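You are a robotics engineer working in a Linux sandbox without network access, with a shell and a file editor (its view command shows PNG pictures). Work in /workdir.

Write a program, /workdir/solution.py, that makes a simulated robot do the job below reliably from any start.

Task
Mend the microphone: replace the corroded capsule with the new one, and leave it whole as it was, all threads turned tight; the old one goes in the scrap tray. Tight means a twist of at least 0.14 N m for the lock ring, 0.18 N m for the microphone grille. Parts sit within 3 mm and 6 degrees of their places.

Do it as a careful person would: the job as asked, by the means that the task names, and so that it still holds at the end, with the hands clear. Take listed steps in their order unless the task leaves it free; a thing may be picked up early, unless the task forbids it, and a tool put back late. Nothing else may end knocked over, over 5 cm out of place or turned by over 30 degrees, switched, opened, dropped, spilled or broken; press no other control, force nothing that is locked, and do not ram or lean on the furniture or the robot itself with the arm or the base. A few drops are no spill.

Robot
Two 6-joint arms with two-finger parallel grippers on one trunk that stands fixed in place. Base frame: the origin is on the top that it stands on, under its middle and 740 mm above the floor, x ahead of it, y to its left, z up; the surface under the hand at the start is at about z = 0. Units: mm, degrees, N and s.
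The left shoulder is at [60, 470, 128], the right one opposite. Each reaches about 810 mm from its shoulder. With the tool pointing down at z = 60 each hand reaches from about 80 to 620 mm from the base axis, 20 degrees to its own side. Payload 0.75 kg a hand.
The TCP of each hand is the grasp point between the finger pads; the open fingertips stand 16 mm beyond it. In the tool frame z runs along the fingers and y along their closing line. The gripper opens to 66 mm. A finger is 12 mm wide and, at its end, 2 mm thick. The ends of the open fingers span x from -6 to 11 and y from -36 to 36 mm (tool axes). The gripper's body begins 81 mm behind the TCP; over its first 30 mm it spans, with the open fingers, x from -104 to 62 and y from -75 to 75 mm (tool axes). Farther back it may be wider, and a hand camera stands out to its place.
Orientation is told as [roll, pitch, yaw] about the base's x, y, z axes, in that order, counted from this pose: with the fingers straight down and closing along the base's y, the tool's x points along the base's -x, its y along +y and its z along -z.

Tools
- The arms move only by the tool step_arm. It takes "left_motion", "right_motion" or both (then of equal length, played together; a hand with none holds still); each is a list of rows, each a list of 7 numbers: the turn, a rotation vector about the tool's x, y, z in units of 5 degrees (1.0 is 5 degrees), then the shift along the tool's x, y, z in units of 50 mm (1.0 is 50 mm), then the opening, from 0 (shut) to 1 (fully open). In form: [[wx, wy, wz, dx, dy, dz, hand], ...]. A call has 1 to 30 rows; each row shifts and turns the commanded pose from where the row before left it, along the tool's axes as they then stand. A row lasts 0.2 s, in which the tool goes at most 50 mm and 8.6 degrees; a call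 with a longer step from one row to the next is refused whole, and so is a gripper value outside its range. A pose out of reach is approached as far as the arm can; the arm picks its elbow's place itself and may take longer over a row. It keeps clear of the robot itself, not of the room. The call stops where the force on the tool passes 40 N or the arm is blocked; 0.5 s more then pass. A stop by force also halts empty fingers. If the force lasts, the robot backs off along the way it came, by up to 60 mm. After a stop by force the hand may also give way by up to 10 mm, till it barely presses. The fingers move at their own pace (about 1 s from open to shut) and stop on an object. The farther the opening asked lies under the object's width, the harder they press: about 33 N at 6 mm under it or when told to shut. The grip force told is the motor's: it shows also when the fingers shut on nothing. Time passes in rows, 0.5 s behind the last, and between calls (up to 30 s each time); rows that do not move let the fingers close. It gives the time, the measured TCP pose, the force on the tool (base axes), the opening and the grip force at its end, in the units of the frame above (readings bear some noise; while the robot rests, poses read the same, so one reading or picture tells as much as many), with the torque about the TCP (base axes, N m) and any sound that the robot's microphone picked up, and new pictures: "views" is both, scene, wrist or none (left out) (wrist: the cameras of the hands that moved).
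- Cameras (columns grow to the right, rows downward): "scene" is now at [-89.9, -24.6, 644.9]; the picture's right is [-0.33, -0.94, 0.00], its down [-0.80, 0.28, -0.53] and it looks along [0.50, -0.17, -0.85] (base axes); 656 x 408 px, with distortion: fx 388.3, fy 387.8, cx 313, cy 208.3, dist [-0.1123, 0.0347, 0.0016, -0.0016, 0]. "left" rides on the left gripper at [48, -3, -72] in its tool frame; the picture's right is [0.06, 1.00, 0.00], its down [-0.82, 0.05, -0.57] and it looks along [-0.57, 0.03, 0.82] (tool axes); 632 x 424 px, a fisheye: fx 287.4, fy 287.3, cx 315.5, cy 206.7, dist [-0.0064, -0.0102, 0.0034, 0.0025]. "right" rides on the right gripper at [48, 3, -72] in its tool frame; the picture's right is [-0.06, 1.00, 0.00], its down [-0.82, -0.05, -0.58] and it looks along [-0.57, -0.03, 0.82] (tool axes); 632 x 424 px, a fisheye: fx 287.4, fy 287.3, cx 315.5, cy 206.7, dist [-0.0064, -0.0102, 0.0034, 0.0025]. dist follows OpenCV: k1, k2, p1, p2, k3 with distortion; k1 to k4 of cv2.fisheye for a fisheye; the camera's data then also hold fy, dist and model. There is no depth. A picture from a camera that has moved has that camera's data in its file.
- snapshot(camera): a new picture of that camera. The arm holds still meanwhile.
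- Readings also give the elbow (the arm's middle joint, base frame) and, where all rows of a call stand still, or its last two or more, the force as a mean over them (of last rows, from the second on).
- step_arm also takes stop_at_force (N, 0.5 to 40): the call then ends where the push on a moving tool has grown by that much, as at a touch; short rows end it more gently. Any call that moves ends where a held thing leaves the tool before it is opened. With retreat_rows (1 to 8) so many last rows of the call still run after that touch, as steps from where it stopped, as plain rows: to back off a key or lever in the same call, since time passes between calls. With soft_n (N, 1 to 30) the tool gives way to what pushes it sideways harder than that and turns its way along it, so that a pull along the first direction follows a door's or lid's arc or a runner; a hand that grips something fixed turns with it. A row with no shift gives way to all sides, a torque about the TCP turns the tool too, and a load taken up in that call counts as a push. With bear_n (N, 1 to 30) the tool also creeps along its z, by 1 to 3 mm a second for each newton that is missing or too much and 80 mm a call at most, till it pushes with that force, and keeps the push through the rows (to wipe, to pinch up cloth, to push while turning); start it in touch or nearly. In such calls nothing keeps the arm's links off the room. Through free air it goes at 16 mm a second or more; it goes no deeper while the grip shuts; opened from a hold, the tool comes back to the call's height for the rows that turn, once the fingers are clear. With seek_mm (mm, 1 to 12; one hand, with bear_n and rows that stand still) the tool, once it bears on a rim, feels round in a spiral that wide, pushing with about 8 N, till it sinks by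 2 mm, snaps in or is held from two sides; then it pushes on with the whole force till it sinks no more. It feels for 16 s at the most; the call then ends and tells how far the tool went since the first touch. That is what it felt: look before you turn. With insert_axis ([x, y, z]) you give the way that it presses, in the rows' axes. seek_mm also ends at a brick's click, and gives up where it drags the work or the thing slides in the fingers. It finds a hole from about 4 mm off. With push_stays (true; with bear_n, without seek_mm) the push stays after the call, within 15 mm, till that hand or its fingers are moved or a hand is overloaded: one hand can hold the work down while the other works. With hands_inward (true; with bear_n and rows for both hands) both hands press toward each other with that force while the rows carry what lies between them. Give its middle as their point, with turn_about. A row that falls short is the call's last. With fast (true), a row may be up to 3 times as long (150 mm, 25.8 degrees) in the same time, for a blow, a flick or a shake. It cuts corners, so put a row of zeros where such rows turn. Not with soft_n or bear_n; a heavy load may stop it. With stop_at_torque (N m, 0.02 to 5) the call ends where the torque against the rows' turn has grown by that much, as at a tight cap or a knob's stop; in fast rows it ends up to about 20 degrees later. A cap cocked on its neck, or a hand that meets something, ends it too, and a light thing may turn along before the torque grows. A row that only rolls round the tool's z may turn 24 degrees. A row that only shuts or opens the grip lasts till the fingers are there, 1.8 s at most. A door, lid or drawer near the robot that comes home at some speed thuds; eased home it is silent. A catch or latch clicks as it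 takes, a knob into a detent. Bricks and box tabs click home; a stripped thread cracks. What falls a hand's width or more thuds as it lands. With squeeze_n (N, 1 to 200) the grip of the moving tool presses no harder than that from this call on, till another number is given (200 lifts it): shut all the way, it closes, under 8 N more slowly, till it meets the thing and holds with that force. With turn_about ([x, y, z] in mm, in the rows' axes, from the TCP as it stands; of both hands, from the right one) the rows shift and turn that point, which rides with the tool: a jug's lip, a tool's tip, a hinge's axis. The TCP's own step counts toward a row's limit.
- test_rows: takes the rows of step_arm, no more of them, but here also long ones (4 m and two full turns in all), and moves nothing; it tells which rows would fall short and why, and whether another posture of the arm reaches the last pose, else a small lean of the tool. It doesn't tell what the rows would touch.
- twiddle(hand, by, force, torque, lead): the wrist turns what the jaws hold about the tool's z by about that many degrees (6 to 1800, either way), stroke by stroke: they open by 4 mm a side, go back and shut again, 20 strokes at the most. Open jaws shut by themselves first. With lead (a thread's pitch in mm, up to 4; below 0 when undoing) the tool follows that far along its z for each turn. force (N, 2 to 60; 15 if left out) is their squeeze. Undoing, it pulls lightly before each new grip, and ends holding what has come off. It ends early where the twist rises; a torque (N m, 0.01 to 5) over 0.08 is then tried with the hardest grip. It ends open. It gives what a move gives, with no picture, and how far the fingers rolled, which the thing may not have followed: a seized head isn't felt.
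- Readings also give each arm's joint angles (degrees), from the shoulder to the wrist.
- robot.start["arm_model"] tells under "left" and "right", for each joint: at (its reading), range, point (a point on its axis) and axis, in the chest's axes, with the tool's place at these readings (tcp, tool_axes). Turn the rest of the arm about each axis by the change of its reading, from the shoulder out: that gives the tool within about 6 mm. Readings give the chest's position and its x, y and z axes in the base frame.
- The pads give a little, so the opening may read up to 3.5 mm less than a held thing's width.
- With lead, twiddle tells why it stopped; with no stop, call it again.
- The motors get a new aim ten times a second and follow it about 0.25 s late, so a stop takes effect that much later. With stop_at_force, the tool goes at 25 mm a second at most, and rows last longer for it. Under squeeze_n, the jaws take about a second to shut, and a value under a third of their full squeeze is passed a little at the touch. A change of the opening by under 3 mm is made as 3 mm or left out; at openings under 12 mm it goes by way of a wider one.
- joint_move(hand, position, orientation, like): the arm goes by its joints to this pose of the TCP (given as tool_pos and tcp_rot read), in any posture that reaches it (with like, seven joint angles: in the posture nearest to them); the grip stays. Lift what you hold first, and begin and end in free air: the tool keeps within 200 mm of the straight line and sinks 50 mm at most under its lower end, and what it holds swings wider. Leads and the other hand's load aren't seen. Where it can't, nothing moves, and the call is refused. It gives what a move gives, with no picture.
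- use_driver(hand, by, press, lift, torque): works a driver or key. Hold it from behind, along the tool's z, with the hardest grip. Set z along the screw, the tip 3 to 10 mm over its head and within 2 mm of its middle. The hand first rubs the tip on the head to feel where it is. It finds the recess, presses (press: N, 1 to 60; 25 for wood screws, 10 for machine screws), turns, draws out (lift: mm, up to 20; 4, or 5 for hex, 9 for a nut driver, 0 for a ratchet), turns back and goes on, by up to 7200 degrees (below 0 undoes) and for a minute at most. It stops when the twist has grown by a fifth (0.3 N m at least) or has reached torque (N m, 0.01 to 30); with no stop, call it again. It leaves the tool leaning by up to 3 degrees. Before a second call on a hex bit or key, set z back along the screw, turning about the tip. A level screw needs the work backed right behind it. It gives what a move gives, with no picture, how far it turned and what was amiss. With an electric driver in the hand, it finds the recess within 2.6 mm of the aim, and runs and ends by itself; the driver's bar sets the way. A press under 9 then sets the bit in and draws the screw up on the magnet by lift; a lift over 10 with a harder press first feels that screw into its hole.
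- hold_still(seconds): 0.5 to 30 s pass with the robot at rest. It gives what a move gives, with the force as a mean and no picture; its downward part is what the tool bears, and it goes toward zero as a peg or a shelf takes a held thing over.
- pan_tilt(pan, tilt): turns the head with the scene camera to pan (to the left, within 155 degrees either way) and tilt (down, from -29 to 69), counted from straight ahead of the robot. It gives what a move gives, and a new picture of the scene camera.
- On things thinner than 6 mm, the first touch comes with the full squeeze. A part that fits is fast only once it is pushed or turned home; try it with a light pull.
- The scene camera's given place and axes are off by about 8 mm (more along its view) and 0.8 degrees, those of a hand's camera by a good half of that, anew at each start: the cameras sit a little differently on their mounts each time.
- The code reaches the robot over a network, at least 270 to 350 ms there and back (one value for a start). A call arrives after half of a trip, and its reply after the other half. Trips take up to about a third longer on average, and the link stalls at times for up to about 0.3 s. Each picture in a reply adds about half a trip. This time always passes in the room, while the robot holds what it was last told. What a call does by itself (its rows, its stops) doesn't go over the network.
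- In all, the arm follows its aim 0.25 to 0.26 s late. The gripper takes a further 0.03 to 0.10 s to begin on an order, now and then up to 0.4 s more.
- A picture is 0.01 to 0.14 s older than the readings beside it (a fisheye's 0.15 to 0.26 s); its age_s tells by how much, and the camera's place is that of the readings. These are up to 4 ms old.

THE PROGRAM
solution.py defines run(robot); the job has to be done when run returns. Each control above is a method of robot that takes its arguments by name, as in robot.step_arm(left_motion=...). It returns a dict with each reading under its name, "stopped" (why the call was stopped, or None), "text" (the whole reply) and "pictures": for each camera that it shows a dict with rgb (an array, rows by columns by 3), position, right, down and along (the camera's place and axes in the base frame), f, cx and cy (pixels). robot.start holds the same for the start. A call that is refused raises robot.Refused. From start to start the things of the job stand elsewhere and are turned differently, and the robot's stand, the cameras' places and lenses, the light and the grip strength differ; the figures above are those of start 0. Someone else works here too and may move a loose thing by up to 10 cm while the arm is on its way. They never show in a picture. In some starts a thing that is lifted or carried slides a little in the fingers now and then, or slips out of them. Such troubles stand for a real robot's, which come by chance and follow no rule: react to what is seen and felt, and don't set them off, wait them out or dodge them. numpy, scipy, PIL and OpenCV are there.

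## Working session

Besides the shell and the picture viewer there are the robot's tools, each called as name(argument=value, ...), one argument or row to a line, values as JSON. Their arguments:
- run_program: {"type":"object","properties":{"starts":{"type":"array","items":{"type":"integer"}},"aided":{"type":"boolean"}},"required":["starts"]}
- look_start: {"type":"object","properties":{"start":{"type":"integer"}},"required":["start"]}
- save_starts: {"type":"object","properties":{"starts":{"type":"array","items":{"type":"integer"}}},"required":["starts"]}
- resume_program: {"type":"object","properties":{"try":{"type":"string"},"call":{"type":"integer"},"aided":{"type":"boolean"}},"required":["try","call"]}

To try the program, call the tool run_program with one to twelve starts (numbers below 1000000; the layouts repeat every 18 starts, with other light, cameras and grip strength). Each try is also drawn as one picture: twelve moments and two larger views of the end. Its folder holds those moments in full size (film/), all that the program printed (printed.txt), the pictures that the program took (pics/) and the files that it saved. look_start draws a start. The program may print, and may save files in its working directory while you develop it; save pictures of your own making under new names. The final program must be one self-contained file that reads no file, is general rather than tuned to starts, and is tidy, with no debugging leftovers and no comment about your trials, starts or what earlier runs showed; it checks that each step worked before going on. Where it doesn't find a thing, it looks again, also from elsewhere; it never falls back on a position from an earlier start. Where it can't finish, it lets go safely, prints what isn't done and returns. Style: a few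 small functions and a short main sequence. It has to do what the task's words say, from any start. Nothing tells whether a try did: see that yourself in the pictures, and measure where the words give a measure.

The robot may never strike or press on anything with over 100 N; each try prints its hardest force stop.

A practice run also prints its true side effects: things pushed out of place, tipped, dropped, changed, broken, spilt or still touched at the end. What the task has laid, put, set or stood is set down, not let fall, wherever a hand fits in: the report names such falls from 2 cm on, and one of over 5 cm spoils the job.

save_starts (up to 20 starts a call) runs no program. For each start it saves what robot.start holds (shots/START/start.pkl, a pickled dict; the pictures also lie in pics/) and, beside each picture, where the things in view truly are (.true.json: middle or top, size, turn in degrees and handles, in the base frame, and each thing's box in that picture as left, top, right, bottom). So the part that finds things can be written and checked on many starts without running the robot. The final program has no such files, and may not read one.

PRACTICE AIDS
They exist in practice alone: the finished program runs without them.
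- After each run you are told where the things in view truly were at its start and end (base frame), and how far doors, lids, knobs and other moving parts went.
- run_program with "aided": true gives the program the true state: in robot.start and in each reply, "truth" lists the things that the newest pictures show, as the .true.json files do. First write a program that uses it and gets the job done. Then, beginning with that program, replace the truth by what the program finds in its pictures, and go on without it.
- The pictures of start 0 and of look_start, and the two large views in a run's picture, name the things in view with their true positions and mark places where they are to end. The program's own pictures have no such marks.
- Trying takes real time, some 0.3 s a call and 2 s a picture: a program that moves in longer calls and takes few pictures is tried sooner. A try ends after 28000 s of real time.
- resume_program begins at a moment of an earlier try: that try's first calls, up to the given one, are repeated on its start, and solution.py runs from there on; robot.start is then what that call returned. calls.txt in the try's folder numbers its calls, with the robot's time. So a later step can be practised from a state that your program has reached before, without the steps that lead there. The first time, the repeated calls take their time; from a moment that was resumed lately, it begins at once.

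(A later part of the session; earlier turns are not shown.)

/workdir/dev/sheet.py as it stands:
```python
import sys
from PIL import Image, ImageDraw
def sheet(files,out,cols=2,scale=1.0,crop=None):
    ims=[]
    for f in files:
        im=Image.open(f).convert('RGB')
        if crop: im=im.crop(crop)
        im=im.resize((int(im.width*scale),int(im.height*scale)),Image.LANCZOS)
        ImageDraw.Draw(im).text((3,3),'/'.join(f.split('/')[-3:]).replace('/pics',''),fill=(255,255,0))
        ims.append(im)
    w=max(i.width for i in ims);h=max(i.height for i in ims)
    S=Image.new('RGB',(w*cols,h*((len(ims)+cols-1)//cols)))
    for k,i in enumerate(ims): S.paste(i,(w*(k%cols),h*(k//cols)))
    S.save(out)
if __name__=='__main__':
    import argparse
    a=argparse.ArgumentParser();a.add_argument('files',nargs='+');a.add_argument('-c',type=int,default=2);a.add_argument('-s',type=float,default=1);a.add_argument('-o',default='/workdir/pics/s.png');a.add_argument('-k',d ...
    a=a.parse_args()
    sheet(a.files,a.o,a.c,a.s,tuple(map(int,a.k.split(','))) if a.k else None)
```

run_program(
  starts=[4000,4001,4002,4003,4004,4005,4006,4007,4008,4009,4010,4011],
)

```text
start 4000: the program ran to its end; ended at 919 s after 513 calls; force stops 0; side effects: none; picture: runs/061_start4000/film.png
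truly, at the start (base frame, mm): desk microphone middle [218.0, -63.0, 60.0], turned -99.0 degrees; new capsule middle [123.0, 104.0, 12.0], turned -102.0 degrees; microphone grille middle [218.0, -63.0, 134.0], turned -99.0 degrees; scrap tray top [223.0, -235.0, 4.0], turned -98.0 degrees; blue patch lead middle [468.0, 343.0, 11.0]; scrap tray middle [223.0, -235.0, 15.0], turned -98.0 degrees; teal t-shirt middle [522.0, -402.0, 44.0], its own corners (two of the hem, then the upper outer ends) [[428.0, -410.0, 4.0], [532.0, -384.0, 2.0], [441.0, -531.0, 12.0], [453.0, -343.0, 1.0]], the middle of its top edge [632.0, -434.0, 4.0], 12% lying open; red patch lead middle [540.0, 342.0, 11.0]; short lead board middle [540.0, 310.0, 5.0], turned -90.0 degrees; microphone leaflet middle [556.0, -69.0, 133.0], turned -80.0 degrees; blue plug middle [449.0, 246.0, 15.0], turned 49.0 degrees; blue plug middle [487.0, 246.0, 15.0], turned 42.0 degrees; orange patch lead middle [612.0, 343.0, 11.0]; red plug middle [521.0, 246.0, 15.0], turned 42.0 degrees; red plug middle [559.0, 246.0, 15.0], turned 76.0 degrees; orange plug middle [593.0, 246.0, 15.0], turned 54.0 degrees
truly, at the end (base frame, mm): desk microphone middle [218.0, -63.0, 60.0], turned -99.0 degrees; microphone grille middle [218.0, -63.0, 134.0], turned -65.0 degrees; corroded capsule middle [229.0, -233.0, 22.0], turned -119.0 degrees; scrap tray top [223.0, -235.0, 4.0], turned -98.0 degrees; scrap tray middle [223.0, -235.0, 15.0], turned -98.0 degrees; microphone board middle [285.0, 170.0, 11.0], turned -90.0 degrees; blue plug middle [449.0, 246.0, 15.0], turned 49.0 degrees; blue patch lead middle [468.0, 343.0, 11.0]; blue plug middle [487.0, 246.0, 15.0], turned 42.0 degrees; teal t-shirt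 middle [522.0, -402.0, 44.0], its own corners (two of the hem, then the upper outer ends) [[428.0, -410.0, 4.0], [532.0, -384.0, 2.0], [441.0, -531.0, 12.0], [453.0, -343.0, 1.0]], the middle of its top edge [632.0, -434.0, 4.0], 12% lying open; red plug middle [521.0, 246.0, 15.0], turned 42.0 degrees; red patch lead middle [540.0, 342.0, 11.0]; short lead board middle [540.0, 310.0, 5.0], turned -90.0 degrees; red plug middle [559.0, 246.0, 15.0], turned 76.0 degrees; orange plug middle [593.0, 246.0, 15.0], turned 54.0 degrees; microphone leaflet middle [556.0, -69.0, 133.0], turned -80.0 degrees
The lock ring takes a twist of 0.49 N m.
Setback: a move was stopped: stopped in row 8 (right hand): the held thing left the tool; the commanded pose is now the measured one
The grille takes a twist of 0.36 N m.
Done: the new capsule is in, both threads are tight and the old capsule is in the scrap tray.

start 4001: the program ran to its end; ended at 1465 s after 813 calls; force stops 0; side effects: none; picture: runs/061_start4001/film.png
truly, at the start (base frame, mm): desk microphone middle [171.0, -5.0, 60.0], turned -60.0 degrees; new capsule middle [135.0, 172.0, 18.0], turned -145.0 degrees; microphone grille middle [171.0, -5.0, 134.0], turned -60.0 degrees; scrap tray top [278.0, -196.0, 4.0], turned -81.0 degrees; scrap tray middle [278.0, -196.0, 15.0], turned -81.0 degrees; microphone board middle [285.0, 211.0, 11.0], turned -89.0 degrees; microphone leaflet middle [544.0, -5.0, 133.0], turned -90.0 degrees; blue plug middle [449.0, 296.0, 15.0], turned 49.0 degrees; blue plug middle [487.0, 296.0, 15.0], turned 42.0 degrees; teal t-shirt middle [522.0, -352.0, 44.0], its own corners (two of the hem, then the upper outer ends) [[428.0, -360.0, 4.0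], [532.0, -334.0, 2.0], [441.0, -481.0, 12.0], [453.0, -293.0, 1.0]], the middle of its top edge [632.0, -384.0, 4.0], 12% lying open; red plug middle [521.0, 296.0, 15.0], turned 42.0 degrees; red plug middle [559.0, 296.0, 15.0], turned 76.0 degrees; blue patch lead middle [468.0, 393.0, 11.0]; orange plug middle [593.0, 296.0, 15.0], turned 54.0 degrees; short lead board middle [540.0, 360.0, 5.0], turned -90.0 degrees; red patch lead middle [540.0, 392.0, 11.0]
truly, at the end (base frame, mm): desk microphone middle [172.0, -6.0, 60.0], turned -61.0 degrees; microphone grille middle [172.0, -6.0, 134.0], turned 162.0 degrees; corroded capsule middle [277.0, -195.0, 22.0], turned -50.0 degrees; scrap tray top [278.0, -196.0, 4.0], turned -81.0 degrees; microphone board middle [285.0, 211.0, 11.0], turned -89.0 degrees; scrap tray middle [278.0, -196.0, 15.0], turned -81.0 degrees; blue plug middle [449.0, 296.0, 15.0], turned 49.0 degrees; blue patch lead middle [468.0, 393.0, 11.0]; blue plug middle [487.0, 296.0, 15.0], turned 42.0 degrees; teal t-shirt middle [522.0, -352.0, 44.0], its own corners (two of the hem, then the upper outer ends) [[428.0, -360.0, 4.0], [532.0, -334.0, 2.0], [441.0, -481.0, 12.0], [453.0, -293.0, 1.0]], the middle of its top edge [632.0, -384.0, 4.0], 12% lying open; red plug middle [521.0, 296.0, 15.0], turned 42.0 degrees; red patch lead middle [540.0, 392.0, 11.0]; short lead board middle [540.0, 360.0, 5.0], turned -90.0 degrees; red plug middle [559.0, 296.0, 15.0], turned 76.0 degrees; orange plug middle [593.0, 296.0, 15.0], turned 54.0 degrees
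Setback: the old capsule isn't on the microphone
Setback: the old capsule isn't on the microphone
Setback: the fingers missed the old capsule
Setback: the old capsule isn't on the microphone
Setback: the old capsule isn't where it was
The lock ring takes a twist of 0.35 N m.
Setback: the microphone isn't where it was
Setback: the grille isn't where it was
Setback: the grille isn't where it was
The grille takes a twist of 0.49 N m.
Done: the new capsule is in, both threads are tight and the old capsule is in the scrap tray.

start 4002: the program ran to its end; ended at 850 s after 489 calls; force stops 0; side effects: none; picture: runs/061_start4002/film.png
truly, at the start (base frame, mm): desk microphone middle [300.0, -15.0, 60.0], turned -76.0 degrees; new capsule middle [109.0, 209.0, 12.0], turned 49.0 degrees; microphone grille middle [300.0, -15.0, 134.0], turned -76.0 degrees; scrap tray top [190.0, -184.0, 4.0], turned -91.0 degrees; microphone board middle [262.0, 203.0, 11.0], turned -97.0 degrees; scrap tray middle [190.0, -184.0, 15.0], turned -91.0 degrees; blue plug middle [449.0, 296.0, 15.0], turned 49.0 degrees; microphone leaflet middle [582.0, -2.0, 133.0], turned -85.0 degrees; blue plug middle [487.0, 296.0, 15.0], turned 42.0 degrees; teal t-shirt middle [522.0, -352.0, 44.0], its own corners (two of the hem, then the upper outer ends) [[428.0, -360.0, 4.0], [532.0, -334.0, 2.0], [441.0, -481.0, 12.0], [453.0, -293.0, 1.0]], the middle of its top edge [632.0, -384.0, 4.0], 12% lying open; red plug middle [521.0, 296.0, 15.0], turned 42.0 degrees; red plug middle [559.0, 296.0, 15.0], turned 76.0 degrees; blue patch lead middle [468.0, 393.0, 11.0]; orange plug middle [593.0, 296.0, 15.0], turned 54.0 degrees; short lead board middle [540.0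, 360.0, 5.0], turned -90.0 degrees; red patch lead middle [540.0, 392.0, 11.0]
truly, at the end (base frame, mm): desk microphone middle [301.0, -15.0, 60.0], turned -76.0 degrees; microphone grille middle [301.0, -15.0, 134.0], turned -31.0 degrees; corroded capsule middle [192.0, -177.0, 22.0], turned -76.0 degrees; scrap tray top [190.0, -184.0, 4.0], turned -91.0 degrees; microphone board middle [262.0, 203.0, 11.0], turned -97.0 degrees; scrap tray middle [190.0, -184.0, 15.0], turned -91.0 degrees; blue plug middle [449.0, 296.0, 15.0], turned 49.0 degrees; blue patch lead middle [468.0, 393.0, 11.0]; blue plug middle [487.0, 296.0, 15.0], turned 42.0 degrees; teal t-shirt middle [522.0, -352.0, 44.0], its own corners (two of the hem, then the upper outer ends) [[428.0, -360.0, 4.0], [532.0, -334.0, 2.0], [441.0, -481.0, 12.0], [453.0, -293.0, 1.0]], the middle of its top edge [632.0, -384.0, 4.0], 12% lying open; red plug middle [521.0, 296.0, 15.0], turned 42.0 degrees; red patch lead middle [540.0, 392.0, 11.0]; short lead board middle [540.0, 360.0, 5.0], turned -90.0 degrees; red plug middle [559.0, 296.0, 15.0], turned 76.0 degrees; orange plug middle [593.0, 296.0, 15.0], turned 54.0 degrees
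The lock ring takes a twist of 0.39 N m.
The grille takes a twist of 0.39 N m.
Done: the new capsule is in, both threads are tight and the old capsule is in the scrap tray.

start 4003: the program ran to its end; ended at 776 s after 436 calls; force stops 0; side effects: none; picture: runs/061_start4003/film.png
truly, at the start (base frame, mm): desk microphone middle [174.0, 61.0, 60.0], turned -115.0 degrees; new capsule middle [155.0, 221.0, 18.0], turned 115.0 degrees; microphone grille middle [174.0, 61.0, 134.0], turned -115.0 degrees; scrap tray top [197.0, -134.0, 4.0], turned -78.0 degrees; microphone board middle [285.0, 270.0, 11.0], turned -90.0 degrees; blue plug middle [449.0, 346.0, 15.0], turned 49.0 degrees; blue plug middle [487.0, 346.0, 15.0], turned 42.0 degrees; red plug middle [521.0, 346.0, 15.0], turned 42.0 degrees; microphone leaflet middle [569.0, 13.0, 133.0], turned -91.0 degrees; teal t-shirt middle [522.0, -302.0, 44.0], its own corners (two of the hem, then the upper outer ends) [[428.0, -310.0, 4.0], [532.0, -283.0, 2.0], [441.0, -431.0, 12.0], [453.0, -243.0, 1.0]], the middle of its top edge [632.0, -334.0, 4.0], 12% lying open; blue patch lead middle [468.0, 443.0, 11.0]; red plug middle [559.0, 346.0, 15.0], turned 76.0 degrees; short lead board middle [540.0, 410.0, 5.0], turned -90.0 degrees; orange plug middle [593.0, 346.0, 15.0], turned 54.0 degrees; red patch lead middle [540.0, 442.0, 11.0]; scrap tray middle [197.0, -134.0, 15.0], turned -78.0 degrees
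truly, at the end (base frame, mm): desk microphone middle [175.0, 61.0, 60.0], turned -115.0 degrees; microphone grille middle [175.0, 61.0, 134.0], turned -58.0 degrees; corroded capsule middle [199.0, -132.0, 22.0], turned -124.0 degrees; scrap tray top [197.0, -134.0, 4.0], turned -78.0 degrees; microphone board middle [285.0, 270.0, 11.0], turned -90.0 degrees; scrap tray middle [197.0, -134.0, 15.0], turned -78.0 degrees; blue plug middle [449.0, 346.0, 15.0], turned 49.0 degrees; blue plug middle [487.0, 346.0, 15.0], turned 42.0 degrees; blue patch lead middle [468.0, 443.0, 11.0]; teal t-shirt middle [522.0, -302.0, 44.0], its own corners (two of the hem, then the upper outer ends) [[428.0, -310.0, 4.0], [532.0, -283.0, 2.0], [441.0, -431.0, 12.0], [453.0, -243.0, 1.0]], the middle of its top edge [632.0, -334.0, 4.0], 12% lying open; red plug middle [521.0, 346.0, 15.0], turned 42.0 degrees; short lead board middle [540.0, 410.0, 5.0], turned -90.0 degrees; red plug middle [559.0, 346.0, 15.0], turned 76.0 degrees; red patch lead middle [540.0, 442.0, 11.0]; orange plug middle [593.0, 346.0, 15.0], turned 54.0 degrees
The lock ring takes a twist of 0.48 N m.
The grille takes a twist of 0.57 N m.
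Done: the new capsule is in, both threads are tight and the old capsule is in the scrap tray.

start 4004: the program ran to its end; ended at 808 s after 446 calls; force stops 0; side effects: none; picture: runs/061_start4004/film.png
truly, at the start (base frame, mm): desk microphone middle [288.0, -8.0, 60.0], turned -115.0 degrees; new capsule middle [132.0, 38.0, 18.0], turned -101.0 degrees; microphone grille middle [288.0, -8.0, 134.0], turned -115.0 degrees; scrap tray top [270.0, -186.0, 4.0], turned -76.0 degrees; scrap tray middle [270.0, -186.0, 15.0], turned -76.0 degrees; microphone leaflet middle [532.0, -31.0, 133.0], turned -96.0 degrees; microphone board middle [277.0, 235.0, 11.0], turned -83.0 degrees; blue plug middle [449.0, 296.0, 15.0], turned 49.0 degrees; teal t-shirt middle [522.0, -352.0, 44.0], its own corners (two of the hem, then the upper outer ends) [[428.0, -360.0, 4.0], [532.0, -334.0, 2.0], [441.0, -481.0, 12.0], [453.0, -293.0, 1.0]], the middle of its top edge [632.0, -384.0, 4.0], 12% lying open; blue plug middle [487.0, 296.0, 15.0], turned 42.0 degrees; red plug middle [521.0, 296.0, 15.0], turned 42.0 degrees; red plug middle [559.0, 296.0, 15.0], turned 76.0 degrees; blue patch lead middle [468.0, 393.0, 11.0]
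truly, at the end (base frame, mm): desk microphone middle [288.0, -9.0, 60.0], turned -115.0 degrees; microphone grille middle [288.0, -9.0, 134.0], turned -54.0 degrees; corroded capsule middle [264.0, -185.0, 22.0], turned -113.0 degrees; scrap tray top [270.0, -186.0, 4.0], turned -76.0 degrees; microphone board middle [277.0, 235.0, 11.0], turned -83.0 degrees; scrap tray middle [270.0, -186.0, 15.0], turned -76.0 degrees; blue plug middle [449.0, 296.0, 15.0], turned 49.0 degrees; blue patch lead middle [468.0, 393.0, 11.0]; blue plug middle [487.0, 296.0, 15.0], turned 42.0 degrees; teal t-shirt middle [522.0, -352.0, 44.0], its own corners (two of the hem, then the upper outer ends) [[428.0, -360.0, 4.0], [532.0, -334.0, 2.0], [441.0, -481.0, 12.0], [453.0, -293.0, 1.0]], the middle of its top edge [632.0, -384.0, 4.0], 12% lying open; red plug middle [521.0, 296.0, 15.0], turned 42.0 degrees; red patch lead middle [540.0, 392.0, 11.0]; short lead board middle [540.0, 360.0, 5.0], turned -90.0 degrees; red plug middle [559.0, 296.0, 15.0], turned 76.0 degrees; orange plug middle [593.0, 296.0, 15.0], turned 54.0 degrees
The lock ring takes a twist of 0.45 N m.
The grille takes a twist of 0.38 N m.
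Done: the new capsule is in, both threads are tight and the old capsule is in the scrap tray.

start 4005: the program ran to its end; ended at 862 s after 467 calls; force stops 0; side effects: none; picture: runs/061_start4005/film.png
truly, at the start (base frame, mm): desk microphone middle [152.0, -82.0, 60.0], turned -86.0 degrees; new capsule middle [117.0, 33.0, 18.0], turned -14.0 degrees; microphone grille middle [152.0, -82.0, 134.0], turned -86.0 degrees; scrap tray top [141.0, -234.0, 4.0], turned -97.0 degrees; blue patch lead middle [418.0, 343.0, 11.0]; red patch lead middle [490.0, 342.0, 11.0]; teal t-shirt middle [472.0, -402.0, 44.0], its own corners (two of the hem, then the upper outer ends) [[378.0, -410.0, 4.0], [482.0, -383.0, 2.0], [391.0, -531.0, 12.0], [403.0, -343.0, 1.0]], the middle of its top edge [582.0, -434.0, 4.0], 12% lying open; scrap tray middle [141.0, -234.0, 15.0], turned -97.0 degrees; short lead board middle [490.0, 310.0, 5.0], turned -90.0 degrees; orange patch lead middle [562.0, 343.0, 11.0]; blue plug middle [399.0, 246.0, 15.0], turned 49.0 degrees; blue plug middle [437.0, 246.0, 15.0], turned 42.0 degrees; red plug middle [471.0, 246.0, 15.0], turned 42.0 degrees; red plug middle [509.0, 246.0, 15.0], turned 76.0 degrees; orange plug middle [543.0, 246.0, 15.0], turned 54.0 degrees; orange plug middle [581.0, 246.0, 15.0], turned 153.0 degrees
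truly, at the end (base frame, mm): desk microphone middle [152.0, -82.0, 60.0], turned -86.0 degrees; microphone grille middle [152.0, -82.0, 134.0], turned -27.0 degrees; corroded capsule middle [145.0, -229.0, 22.0], turned -106.0 degrees; scrap tray top [141.0, -234.0, 4.0], turned -97.0 degrees; scrap tray middle [141.0, -234.0, 15.0], turned -97.0 degrees; microphone board middle [235.0, 170.0, 11.0], turned -90.0 degrees; blue plug middle [399.0, 246.0, 15.0], turned 49.0 degrees; blue patch lead middle [418.0, 343.0, 11.0]; blue plug middle [437.0, 246.0, 15.0], turned 42.0 degrees; teal t-shirt middle [472.0, -402.0, 44.0], its own corners (two of the hem, then the upper outer ends) [[378.0, -410.0, 4.0], [482.0, -383.0, 2.0], [391.0, -531.0, 12.0], [403.0, -343.0, 1.0]], the middle of its top edge [582.0, -434.0, 4.0], 12% lying open; red plug middle [471.0, 246.0, 15.0], turned 42.0 degrees; red patch lead middle [490.0, 342.0, 11.0]; short lead board middle [490.0, 310.0, 5.0], turned -90.0 degrees; red plug middle [509.0, 246.0, 15.0], turned 76.0 degrees; microphone leaflet middle [504.0, -80.0, 133.0], turned -86.0 degrees; orange plug middle [543.0, 246.0, 15.0], turned 54.0 degrees
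Setback: the grille isn't where it was
Setback: the fingers missed the lock ring
The lock ring takes a twist of 0.42 N m.
The grille takes a twist of 0.39 N m.
Done: the new capsule is in, both threads are tight and the old capsule is in the scrap tray.

start 4006: the program ran to its end; ended at 827 s after 515 calls; force stops 0; side effects: none; picture: runs/061_start4006/film.png
truly, at the start (base frame, mm): desk microphone middle [311.0, 53.0, 60.0], turned -55.0 degrees; new capsule middle [113.0, 211.0, 18.0], turned -158.0 degrees; microphone grille middle [311.0, 53.0, 134.0], turned -55.0 degrees; scrap tray top [161.0, -126.0, 4.0], turned -86.0 degrees; microphone board middle [235.0, 270.0, 11.0], turned -90.0 degrees; scrap tray middle [161.0, -126.0, 15.0], turned -86.0 degrees; blue plug middle [399.0, 346.0, 15.0], turned 49.0 degrees; microphone leaflet middle [534.0, 18.0, 133.0], turned -86.0 degrees; blue plug middle [437.0, 346.0, 15.0], turned 42.0 degrees; red plug middle [471.0, 346.0, 15.0], turned 42.0 degrees; red plug middle [509.0, 346.0, 15.0], turned 76.0 degrees; blue patch lead middle [418.0, 443.0, 11.0]; teal t-shirt middle [472.0, -303.0, 44.0], its own corners (two of the hem, then the upper outer ends) [[378.0, -310.0, 4.0], [482.0, -284.0, 2.0], [391.0, -431.0, 12.0], [403.0, -243.0, 1.0]], the middle of its top edge [582.0, -334.0, 4.0], 12% lying open; orange plug middle [543.0, 346.0, 15.0], turned 54.0 degrees; short lead board middle [490.0, 410.0, 5.0], turned -90.0 degrees; red patch lead middle [490.0, 442.0, 11.0]
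truly, at the end (base frame, mm): desk microphone middle [311.0, 53.0, 60.0], turned -55.0 degrees; microphone grille middle [311.0, 53.0, 134.0], turned -23.0 degrees; corroded capsule middle [159.0, -120.0, 22.0], turned -85.0 degrees; scrap tray top [161.0, -126.0, 4.0], turned -86.0 degrees; microphone board middle [240.0, 272.0, 11.0], turned -90.0 degrees; blue plug middle [399.0, 346.0, 15.0], turned 49.0 degrees; blue plug middle [437.0, 346.0, 15.0], turned 42.0 degrees; teal t-shirt middle [472.0, -303.0, 44.0], its own corners (two of the hem, then the upper outer ends) [[378.0, -310.0, 4.0], [482.0, -284.0, 2.0], [391.0, -431.0, 12.0], [403.0, -243.0, 1.0]], the middle of its top edge [582.0, -334.0, 4.0], 12% lying open; scrap tray middle [161.0, -126.0, 15.0], turned -86.0 degrees; blue patch lead middle [418.0, 443.0, 11.0]; red plug middle [471.0, 346.0, 15.0], turned 42.0 degrees; red plug middle [509.0, 346.0, 15.0], turned 76.0 degrees; short lead board middle [490.0, 410.0, 5.0], turned -90.0 degrees; red patch lead middle [490.0, 442.0, 11.0]; orange plug middle [543.0, 346.0, 15.0], turned 54.0 degrees; orange plug middle [581.0, 346.0, 15.0], turned 153.0 degrees
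The lock ring takes a twist of 0.36 N m.
The grille takes a twist of 0.47 N m.
Done: the new capsule is in, both threads are tight and the old capsule is in the scrap tray.

start 4007: the program ran to its end; ended at 793 s after 443 calls; force stops 0; side effects: none; picture: runs/061_start4007/film.png
truly, at the start (base frame, mm): desk microphone middle [209.0, 9.0, 60.0], turned -80.0 degrees; new capsule middle [195.0, 172.0, 29.0], turned -92.0 degrees; microphone grille middle [209.0, 9.0, 134.0], turned -80.0 degrees; scrap tray top [242.0, -187.0, 4.0], turned -87.0 degrees; scrap tray middle [242.0, -187.0, 15.0], turned -87.0 degrees; microphone board middle [257.0, 220.0, 11.0], turned -92.0 degrees; microphone leaflet middle [540.0, 3.0, 133.0], turned -91.0 degrees; blue plug middle [449.0, 296.0, 15.0], turned 49.0 degrees; blue plug middle [487.0, 296.0, 15.0], turned 42.0 degrees; red plug middle [521.0, 296.0, 15.0], turned 42.0 degrees; teal t-shirt middle [522.0, -352.0, 44.0], its own corners (two of the hem, then the upper outer ends) [[428.0, -360.0, 4.0], [532.0, -334.0, 2.0], [441.0, -481.0, 12.0], [453.0, -293.0, 1.0]], the middle of its top edge [632.0, -384.0, 4.0], 12% lying open; red plug middle [559.0, 296.0, 15.0], turned 76.0 degrees; blue patch lead middle [468.0, 393.0, 11.0]; orange plug middle [593.0, 296.0, 15.0], turned 54.0 degrees; short lead board middle [540.0, 360.0, 5.0], turned -90.0 degrees; red patch lead middle [540.0, 392.0, 11.0]
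truly, at the end (base frame, mm): desk microphone middle [209.0, 9.0, 60.0], turned -80.0 degrees; microphone grille middle [209.0, 9.0, 134.0], turned -27.0 degrees; corroded capsule middle [246.0, -183.0, 22.0], turned -87.0 degrees; scrap tray top [242.0, -187.0, 4.0], turned -87.0 degrees; microphone board middle [255.0, 223.0, 11.0], turned -93.0 degrees; scrap tray middle [242.0, -187.0, 15.0], turned -87.0 degrees; blue plug middle [449.0, 296.0, 15.0], turned 49.0 degrees; blue patch lead middle [468.0, 393.0, 11.0]; blue plug middle [487.0, 296.0, 15.0], turned 42.0 degrees; teal t-shirt middle [522.0, -352.0, 44.0], its own corners (two of the hem, then the upper outer ends) [[428.0, -360.0, 4.0], [532.0, -334.0, 2.0], [441.0, -481.0, 12.0], [453.0, -293.0, 1.0]], the middle of its top edge [632.0, -384.0, 4.0], 12% lying open; red plug middle [521.0, 296.0, 15.0], turned 42.0 degrees; red patch lead middle [540.0, 392.0, 11.0]; short lead board middle [540.0, 360.0, 5.0], turned -90.0 degrees; red plug middle [559.0, 296.0, 15.0], turned 76.0 degrees; orange plug middle [593.0, 296.0, 15.0], turned 54.0 degrees
The lock ring takes a twist of 0.41 N m.
The grille takes a twist of 0.47 N m.
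Done: the new capsule is in, both threads are tight and the old capsule is in the scrap tray.

start 4008: the program ran to its end; ended at 883 s after 508 calls; force stops 0; side effects: none; picture: runs/061_start4008/film.png
truly, at the start (base frame, mm): desk microphone middle [180.0, 2.0, 60.0], turned -73.0 degrees; new capsule middle [141.0, 154.0, 12.0], turned 63.0 degrees; microphone grille middle [180.0, 2.0, 134.0], turned -73.0 degrees; scrap tray top [266.0, -177.0, 4.0], turned -75.0 degrees; scrap tray middle [266.0, -177.0, 15.0], turned -75.0 degrees; microphone board middle [285.0, 220.0, 11.0], turned -90.0 degrees; microphone leaflet middle [552.0, 1.0, 133.0], turned -93.0 degrees; blue plug middle [449.0, 296.0, 15.0], turned 49.0 degrees; blue plug middle [487.0, 296.0, 15.0], turned 42.0 degrees; red plug middle [521.0, 296.0, 15.0], turned 42.0 degrees; teal t-shirt middle [522.0, -352.0, 44.0], its own corners (two of the hem, then the upper outer ends) [[428.0, -360.0, 4.0], [532.0, -334.0, 2.0], [441.0, -481.0, 12.0], [453.0, -293.0, 1.0]], the middle of its top edge [632.0, -384.0, 4.0], 12% lying open; red plug middle [559.0, 296.0, 15.0], turned 76.0 degrees; blue patch lead middle [468.0, 393.0, 11.0]
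truly, at the end (base frame, mm): desk microphone middle [179.0, 2.0, 60.0], turned -74.0 degrees; microphone grille middle [179.0, 2.0, 134.0], turned -39.0 degrees; corroded capsule middle [268.0, -175.0, 22.0], turned -93.0 degrees; scrap tray top [266.0, -177.0, 4.0], turned -75.0 degrees; microphone board middle [285.0, 220.0, 11.0], turned -90.0 degrees; scrap tray middle [266.0, -177.0, 15.0], turned -75.0 degrees; blue plug middle [449.0, 296.0, 15.0], turned 49.0 degrees; blue patch lead middle [468.0, 393.0, 11.0]; blue plug middle [487.0, 296.0, 15.0], turned 42.0 degrees; teal t-shirt middle [522.0, -352.0, 44.0], its own corners (two of the hem, then the upper outer ends) [[428.0, -360.0, 4.0], [532.0, -334.0, 2.0], [441.0, -481.0, 12.0], [453.0, -293.0, 1.0]], the middle of its top edge [632.0, -384.0, 4.0], 12% lying open; red plug middle [521.0, 296.0, 15.0], turned 42.0 degrees; red patch lead middle [540.0, 392.0, 11.0]; short lead board middle [540.0, 360.0, 5.0], turned -90.0 degrees; red plug middle [559.0, 296.0, 15.0], turned 76.0 degrees; orange plug middle [593.0, 296.0, 15.0], turned 54.0 degrees
The lock ring takes a twist of 0.49 N m.
The grille takes a twist of 0.36 N m.
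Done: the new capsule is in, both threads are tight and the old capsule is in the scrap tray.

start 4009: the program ran to its end; ended at 797 s after 448 calls; force stops 0; side effects: none; picture: runs/061_start4009/film.png
truly, at the start (base frame, mm): desk microphone middle [183.0, -13.0, 60.0], turned -50.0 degrees; new capsule middle [77.0, 159.0, 18.0], turned -49.0 degrees; microphone grille middle [183.0, -13.0, 134.0], turned -50.0 degrees; scrap tray top [182.0, -187.0, 4.0], turned -89.0 degrees; scrap tray middle [182.0, -187.0, 15.0], turned -89.0 degrees; microphone board middle [232.0, 211.0, 11.0], turned -94.0 degrees; teal t-shirt middle [472.0, -352.0, 44.0], its own corners (two of the hem, then the upper outer ends) [[378.0, -360.0, 4.0], [482.0, -334.0, 2.0], [391.0, -481.0, 12.0], [403.0, -293.0, 1.0]], the middle of its top edge [582.0, -384.0, 4.0], 12% lying open; microphone leaflet middle [546.0, -25.0, 133.0], turned -90.0 degrees; blue plug middle [399.0, 296.0, 15.0], turned 49.0 degrees; blue plug middle [437.0, 296.0, 15.0], turned 42.0 degrees; red plug middle [471.0, 296.0, 15.0], turned 42.0 degrees; red plug middle [509.0, 296.0, 15.0], turned 76.0 degrees; orange plug middle [543.0, 296.0, 15.0], turned 54.0 degrees; blue patch lead middle [418.0, 393.0, 11.0]; short lead board middle [490.0, 360.0, 5.0], turned -90.0 degrees; orange plug middle [581.0, 296.0, 15.0], turned 153.0 degrees
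truly, at the end (base frame, mm): desk microphone middle [183.0, -13.0, 60.0], turned -51.0 degrees; microphone grille middle [183.0, -13.0, 134.0], turned -24.0 degrees; corroded capsule middle [184.0, -182.0, 22.0], turned -60.0 degrees; scrap tray top [182.0, -187.0, 4.0], turned -89.0 degrees; microphone board middle [232.0, 211.0, 11.0], turned -94.0 degrees; scrap tray middle [182.0, -187.0, 15.0], turned -89.0 degrees; blue plug middle [399.0, 296.0, 15.0], turned 49.0 degrees; blue patch lead middle [418.0, 393.0, 11.0]; blue plug middle [437.0, 296.0, 15.0], turned 42.0 degrees; teal t-shirt middle [472.0, -352.0, 44.0], its own corners (two of the hem, then the upper outer ends) [[378.0, -360.0, 4.0], [482.0, -334.0, 2.0], [391.0, -481.0, 12.0], [403.0, -293.0, 1.0]], the middle of its top edge [582.0, -384.0, 4.0], 12% lying open; red plug middle [471.0, 296.0, 15.0], turned 42.0 degrees; red patch lead middle [490.0, 392.0, 11.0]; short lead board middle [490.0, 360.0, 5.0], turned -90.0 degrees; red plug middle [509.0, 296.0, 15.0], turned 76.0 degrees; orange plug middle [543.0, 296.0, 15.0], turned 54.0 degrees; orange patch lead middle [562.0, 393.0, 11.0]
The lock ring takes a twist of 0.42 N m.
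The grille takes a twist of 0.43 N m.
Done: the new capsule is in, both threads are tight and the old capsule is in the scrap tray.

start 4010: the program ran to its end; ended at 869 s after 500 calls; force stops 0; side effects: none; picture: runs/061_start4010/film.png
truly, at the start (base frame, mm): desk microphone middle [188.0, -26.0, 60.0], turned -63.0 degrees; new capsule middle [225.0, 170.0, 29.0], turned -90.0 degrees; microphone grille middle [188.0, -26.0, 134.0], turned -63.0 degrees; scrap tray top [212.0, -186.0, 4.0], turned -94.0 degrees; scrap tray middle [212.0, -186.0, 15.0], turned -94.0 degrees; microphone board middle [285.0, 220.0, 11.0], turned -90.0 degrees; microphone leaflet middle [559.0, -6.0, 133.0], turned -85.0 degrees; teal t-shirt middle [522.0, -352.0, 44.0], its own corners (two of the hem, then the upper outer ends) [[428.0, -360.0, 4.0], [532.0, -334.0, 2.0], [441.0, -481.0, 12.0], [453.0, -293.0, 1.0]], the middle of its top edge [632.0, -384.0, 4.0], 12% lying open; blue plug middle [449.0, 296.0, 15.0], turned 49.0 degrees; blue plug middle [487.0, 296.0, 15.0], turned 42.0 degrees; red plug middle [521.0, 296.0, 15.0], turned 42.0 degrees
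truly, at the end (base frame, mm): desk microphone middle [188.0, -26.0, 60.0], turned -63.0 degrees; microphone grille middle [188.0, -26.0, 134.0], turned -15.0 degrees; corroded capsule middle [219.0, -181.0, 22.0], turned -72.0 degrees; scrap tray top [212.0, -186.0, 4.0], turned -94.0 degrees; microphone board middle [284.0, 223.0, 11.0], turned -91.0 degrees; scrap tray middle [212.0, -186.0, 15.0], turned -94.0 degrees; blue plug middle [449.0, 296.0, 15.0], turned 49.0 degrees; blue patch lead middle [468.0, 393.0, 11.0]; blue plug middle [487.0, 296.0, 15.0], turned 42.0 degrees; teal t-shirt middle [522.0, -352.0, 44.0], its own corners (two of the hem, then the upper outer ends) [[428.0, -360.0, 4.0], [532.0, -334.0, 2.0], [441.0, -481.0, 12.0], [453.0, -293.0, 1.0]], the middle of its top edge [632.0, -384.0, 4.0], 12% lying open; red plug middle [521.0, 296.0, 15.0], turned 42.0 degrees; red patch lead middle [540.0, 392.0, 11.0]; short lead board middle [540.0, 360.0, 5.0], turned -90.0 degrees; red plug middle [559.0, 296.0, 15.0], turned 76.0 degrees; orange plug middle [593.0, 296.0, 15.0], turned 54.0 degrees
The lock ring takes a twist of 0.55 N m.
Setback: the grille isn't where it was
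The grille takes a twist of 0.48 N m.
Done: the new capsule is in, both threads are tight and the old capsule is in the scrap tray.

start 4011: the program ran to its end; ended at 1004 s after 548 calls; force stops 0; side effects: none; picture: runs/061_start4011/film.png
truly, at the start (base frame, mm): desk microphone middle [197.0, -15.0, 60.0], turned -115.0 degrees; new capsule middle [159.0, 154.0, 18.0], turned 122.0 degrees; microphone grille middle [197.0, -15.0, 134.0], turned -115.0 degrees; scrap tray top [278.0, -184.0, 4.0], turned -95.0 degrees; scrap tray middle [278.0, -184.0, 15.0], turned -95.0 degrees; microphone board middle [285.0, 220.0, 11.0], turned -90.0 degrees; microphone leaflet middle [553.0, -11.0, 133.0], turned -88.0 degrees; teal t-shirt middle [522.0, -352.0, 44.0], its own corners (two of the hem, then the upper outer ends) [[428.0, -360.0, 4.0], [532.0, -334.0, 2.0], [441.0, -481.0, 12.0], [453.0, -293.0, 1.0]], the middle of its top edge [632.0, -384.0, 4.0], 12% lying open; blue plug middle [449.0, 296.0, 15.0], turned 49.0 degrees; blue plug middle [487.0, 296.0, 15.0], turned 42.0 degrees; red plug middle [521.0, 296.0, 15.0], turned 42.0 degrees; red plug middle [559.0, 296.0, 15.0], turned 76.0 degrees
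truly, at the end (base frame, mm): desk microphone middle [201.0, -19.0, 60.0], turned -122.0 degrees; microphone grille middle [201.0, -19.0, 134.0], turned -54.0 degrees; corroded capsule middle [285.0, -181.0, 22.0], turned -136.0 degrees; scrap tray top [278.0, -184.0, 4.0], turned -95.0 degrees; microphone board middle [285.0, 220.0, 11.0], turned -90.0 degrees; scrap tray middle [278.0, -184.0, 15.0], turned -95.0 degrees; blue plug middle [449.0, 296.0, 15.0], turned 49.0 degrees; blue patch lead middle [468.0, 393.0, 11.0]; blue plug middle [487.0, 296.0, 15.0], turned 42.0 degrees; teal t-shirt middle [522.0, -352.0, 44.0], its own corners (two of the hem, then the upper outer ends) [[428.0, -360.0, 4.0], [532.0, -334.0, 2.0], [441.0, -481.0, 12.0], [453.0, -293.0, 1.0]], the middle of its top edge [632.0, -384.0, 4.0], 12% lying open; red plug middle [521.0, 296.0, 15.0], turned 42.0 degrees; red patch lead middle [540.0, 392.0, 11.0]; short lead board middle [540.0, 360.0, 5.0], turned -90.0 degrees; red plug middle [559.0, 296.0, 15.0], turned 76.0 degrees; orange plug middle [593.0, 296.0, 15.0], turned 54.0 degrees
Setback: a move was stopped: stopped in row 6 (left hand): the held thing left the tool; the commanded pose is now the measured one
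Setback: no hand pose suits the new capsule
Setback: no hand pose suits the new capsule
The lock ring takes a twist of 0.50 N m.
The grille takes a twist of 0.53 N m.
Done: the new capsule is in, both threads are tight and the old capsule is in the scrap tray.
```

View /workdir/runs/061_start4001/film.png

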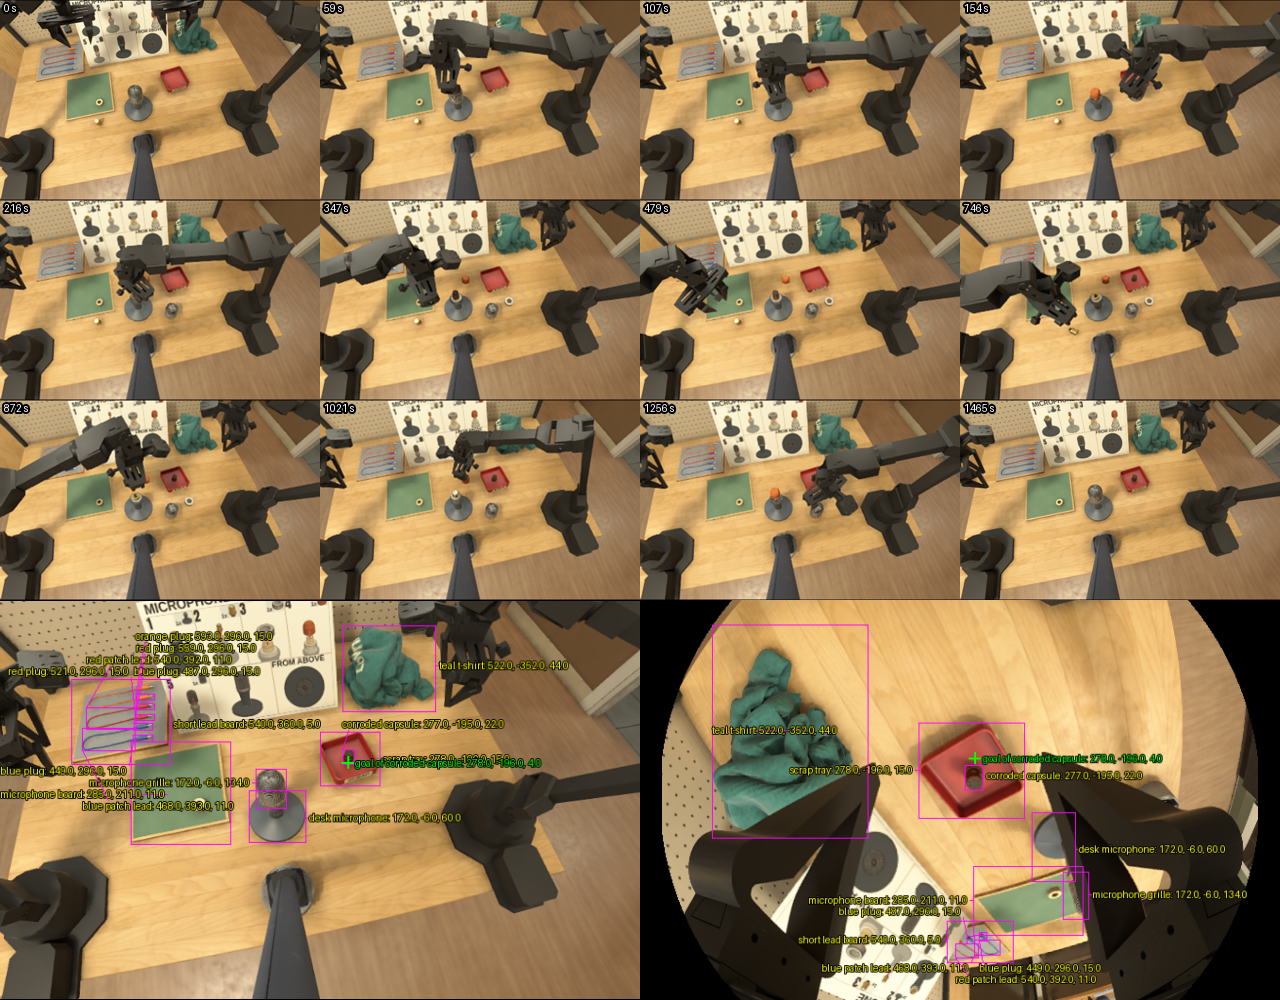

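```bash
cd /workdir && cp solution.py keep/solution_061.py && cp -r src keep/src_061; ls runs/061_start4001; cat runs/061_start4001/printed.txt; ls runs/061_start4001/pics/*.png | wc -l;  ls runs/061_start4001/pics/*.png | xargs -n1 basename | sed 's/.png//' | tr '\n' ' '; sed -n 1,6p runs/061_start4001/calls.txt | cut -c1-250
```

```text
calls.txt
film
film.png
pics
printed.txt
solution.py
Setback: the old capsule isn't on the microphone
Setback: the old capsule isn't on the microphone
Setback: the fingers missed the old capsule
Setback: the old capsule isn't on the microphone
Setback: the old capsule isn't where it was
The lock ring takes a twist of 0.35 N m.
Setback: the microphone isn't where it was
Setback: the grille isn't where it was
Setback: the grille isn't where it was
The grille takes a twist of 0.49 N m.
Done: the new capsule is in, both threads are tight and the old capsule is in the scrap tray.
189
000_left 000_right 000_scene 002_left 002_right 005_left 005_right 008_left 008_right 010_left 010_right 013_left 013_right 015_left 015_right 018_left 018_right 020_left 020_right 023_left 023_right 028_right 039_right 050_right 060_right 075_right 085_right 095_right 104_right 107_right 121_right 130_right 135_right 141_right 158_right 165_right 174_right 187_right 194_right 201_right 205_right 209_left 209_right 211_left 211_right 213_left 213_right 218_left 222_left 227_left 231_right 232_right 236_left 236_right 238_left 238_right 240_left 240_right 244_left 249_left 253_left 258_right 261_left 261_right 263_left 263_right 265_left 265_right 267_left 267_right 270_left 270_right 272_left 272_right 274_left 274_right 276_left 276_right 278_left 278_right 283_left 287_left 291_left 296_left 305_left 310_left 314_left 320_left 320_right 322_left 322_right 325_left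 325_right 329_right 333_right 337_right 341_right 343_right 346_left 346_right 348_left 348_right 350_left 350_right 355_left 359_left 363_left 368_right 370_right 382_right 389_right 393_right 398_right 402_right 407_left 411_left 416_left 420_left 420_right 422_left 422_right 424_left 424_right 428_left 433_left 437_left 441_left 453_left 461_left 465_left 476_left 483_left 488_left 492_left 496_left 500_left 508_left 518_left 522_right 529_right 546_right 557_right 565_right 577_right 587_right 599_right 603_right 612_right 638_right 643_right 654_right 655_right 658_left 658_right 660_left 660_right 662_left 662_right 666_right 673_right 678_right 682_right 686_right 691_right 700_right 708_right 712_right 723_right 730_right 734_right 738_right 742_right 747_right 768_right 787_right 795_right 803_right 819_right 827_right 849_right 853_left 853_right 855_left 855_right 857_left 857_right 861_right 865_right 869_right 1 3.2 s step_arm
2 4.2 s step_arm
3 7.2 s step_arm
4 8.2 s step_arm
5 13.1 s step_arm
6 14.1 s step_arm
```

```bash
cd /workdir && P=runs/061_start4001/pics; python dev/sheet.py $P/205_right.png $P/231_right.png $P/232_right.png $P/258_right.png $P/329_right.png $P/333_right.png $P/341_right.png $P/343_right.png $P/368_right.png $P/370_right.png $P/382_right.png $P/389_right.png -c 4 -s 1.0 -k 160,0,480,260
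```

```text
(no output)
```

View /workdir/pics/s.png

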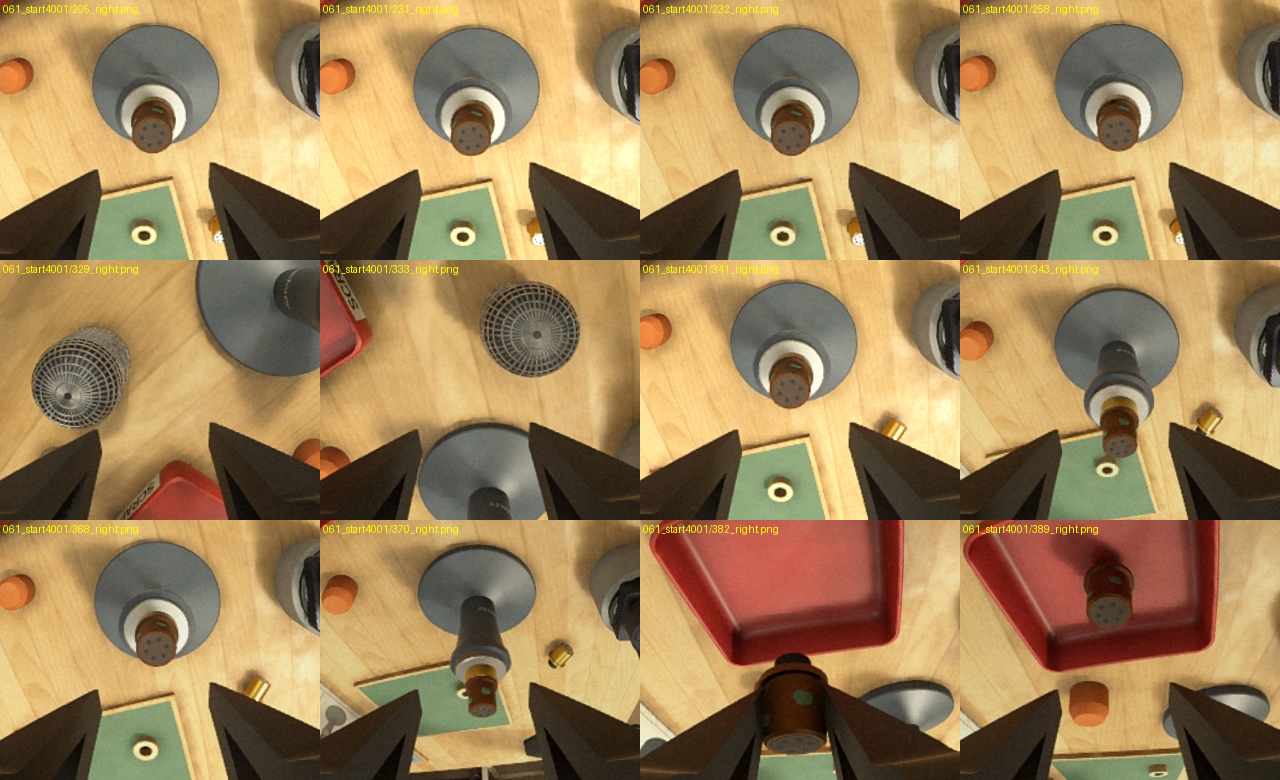

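```bash
cd /workdir && cat dev/offpics.py; P=runs/061_start4001/pics; python dev/sheet.py $P/283_left.png $P/287_left.png $P/291_left.png $P/296_left.png $P/305_left.png $P/310_left.png $P/314_left.png $P/218_left.png -c 4 -s 1.0 -k 160,0,480,260
```

```text
from off import *
import json,lib
def view_of(arm,nominal,path):
    pic=json.load(open(path[:-3]+'json')); pic['rgb']=np.array(Image.open(path).convert('RGB')); v=View(pic)
    axes=v.axes@nominal[1].T; p=v.place-axes@nominal[0]
    keep=arm.offsets; arm.offsets=np.zeros(6); b=arm.bearing(p); tw=wrapped(np.degrees(np.arctan2(-axes[0,1],axes[1,1]))-b)
    v.joints=arm.inverse(p,axes,np.array([-arm.sign*b,10,65,0,105,arm.sign*tw])); arm.offsets=keep; v.arm=arm
    return arm.place_camera(v)
def nominal_of(log,side):
    class Rb: start=fat(log[0][2])
    return Arm(Link(Rb),side).mount
```

View /workdir/pics/s.png

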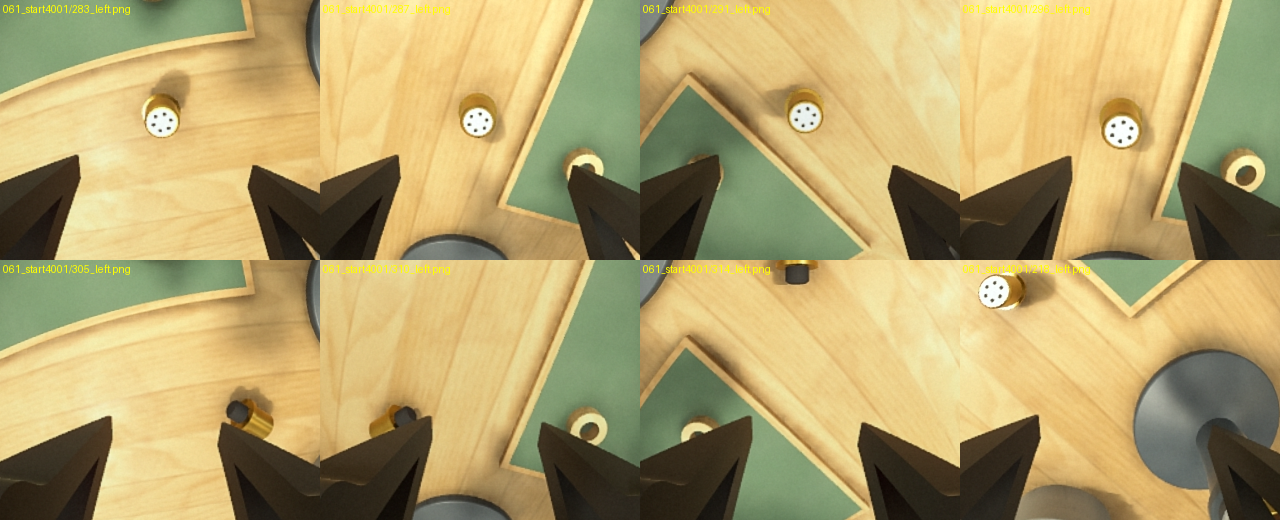

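save_starts(
  starts=[4001],
)

```text
shots/4001: start.pkl, pics/000_scene.true.json, pics/000_right.true.json, pics/000_left.true.json
```

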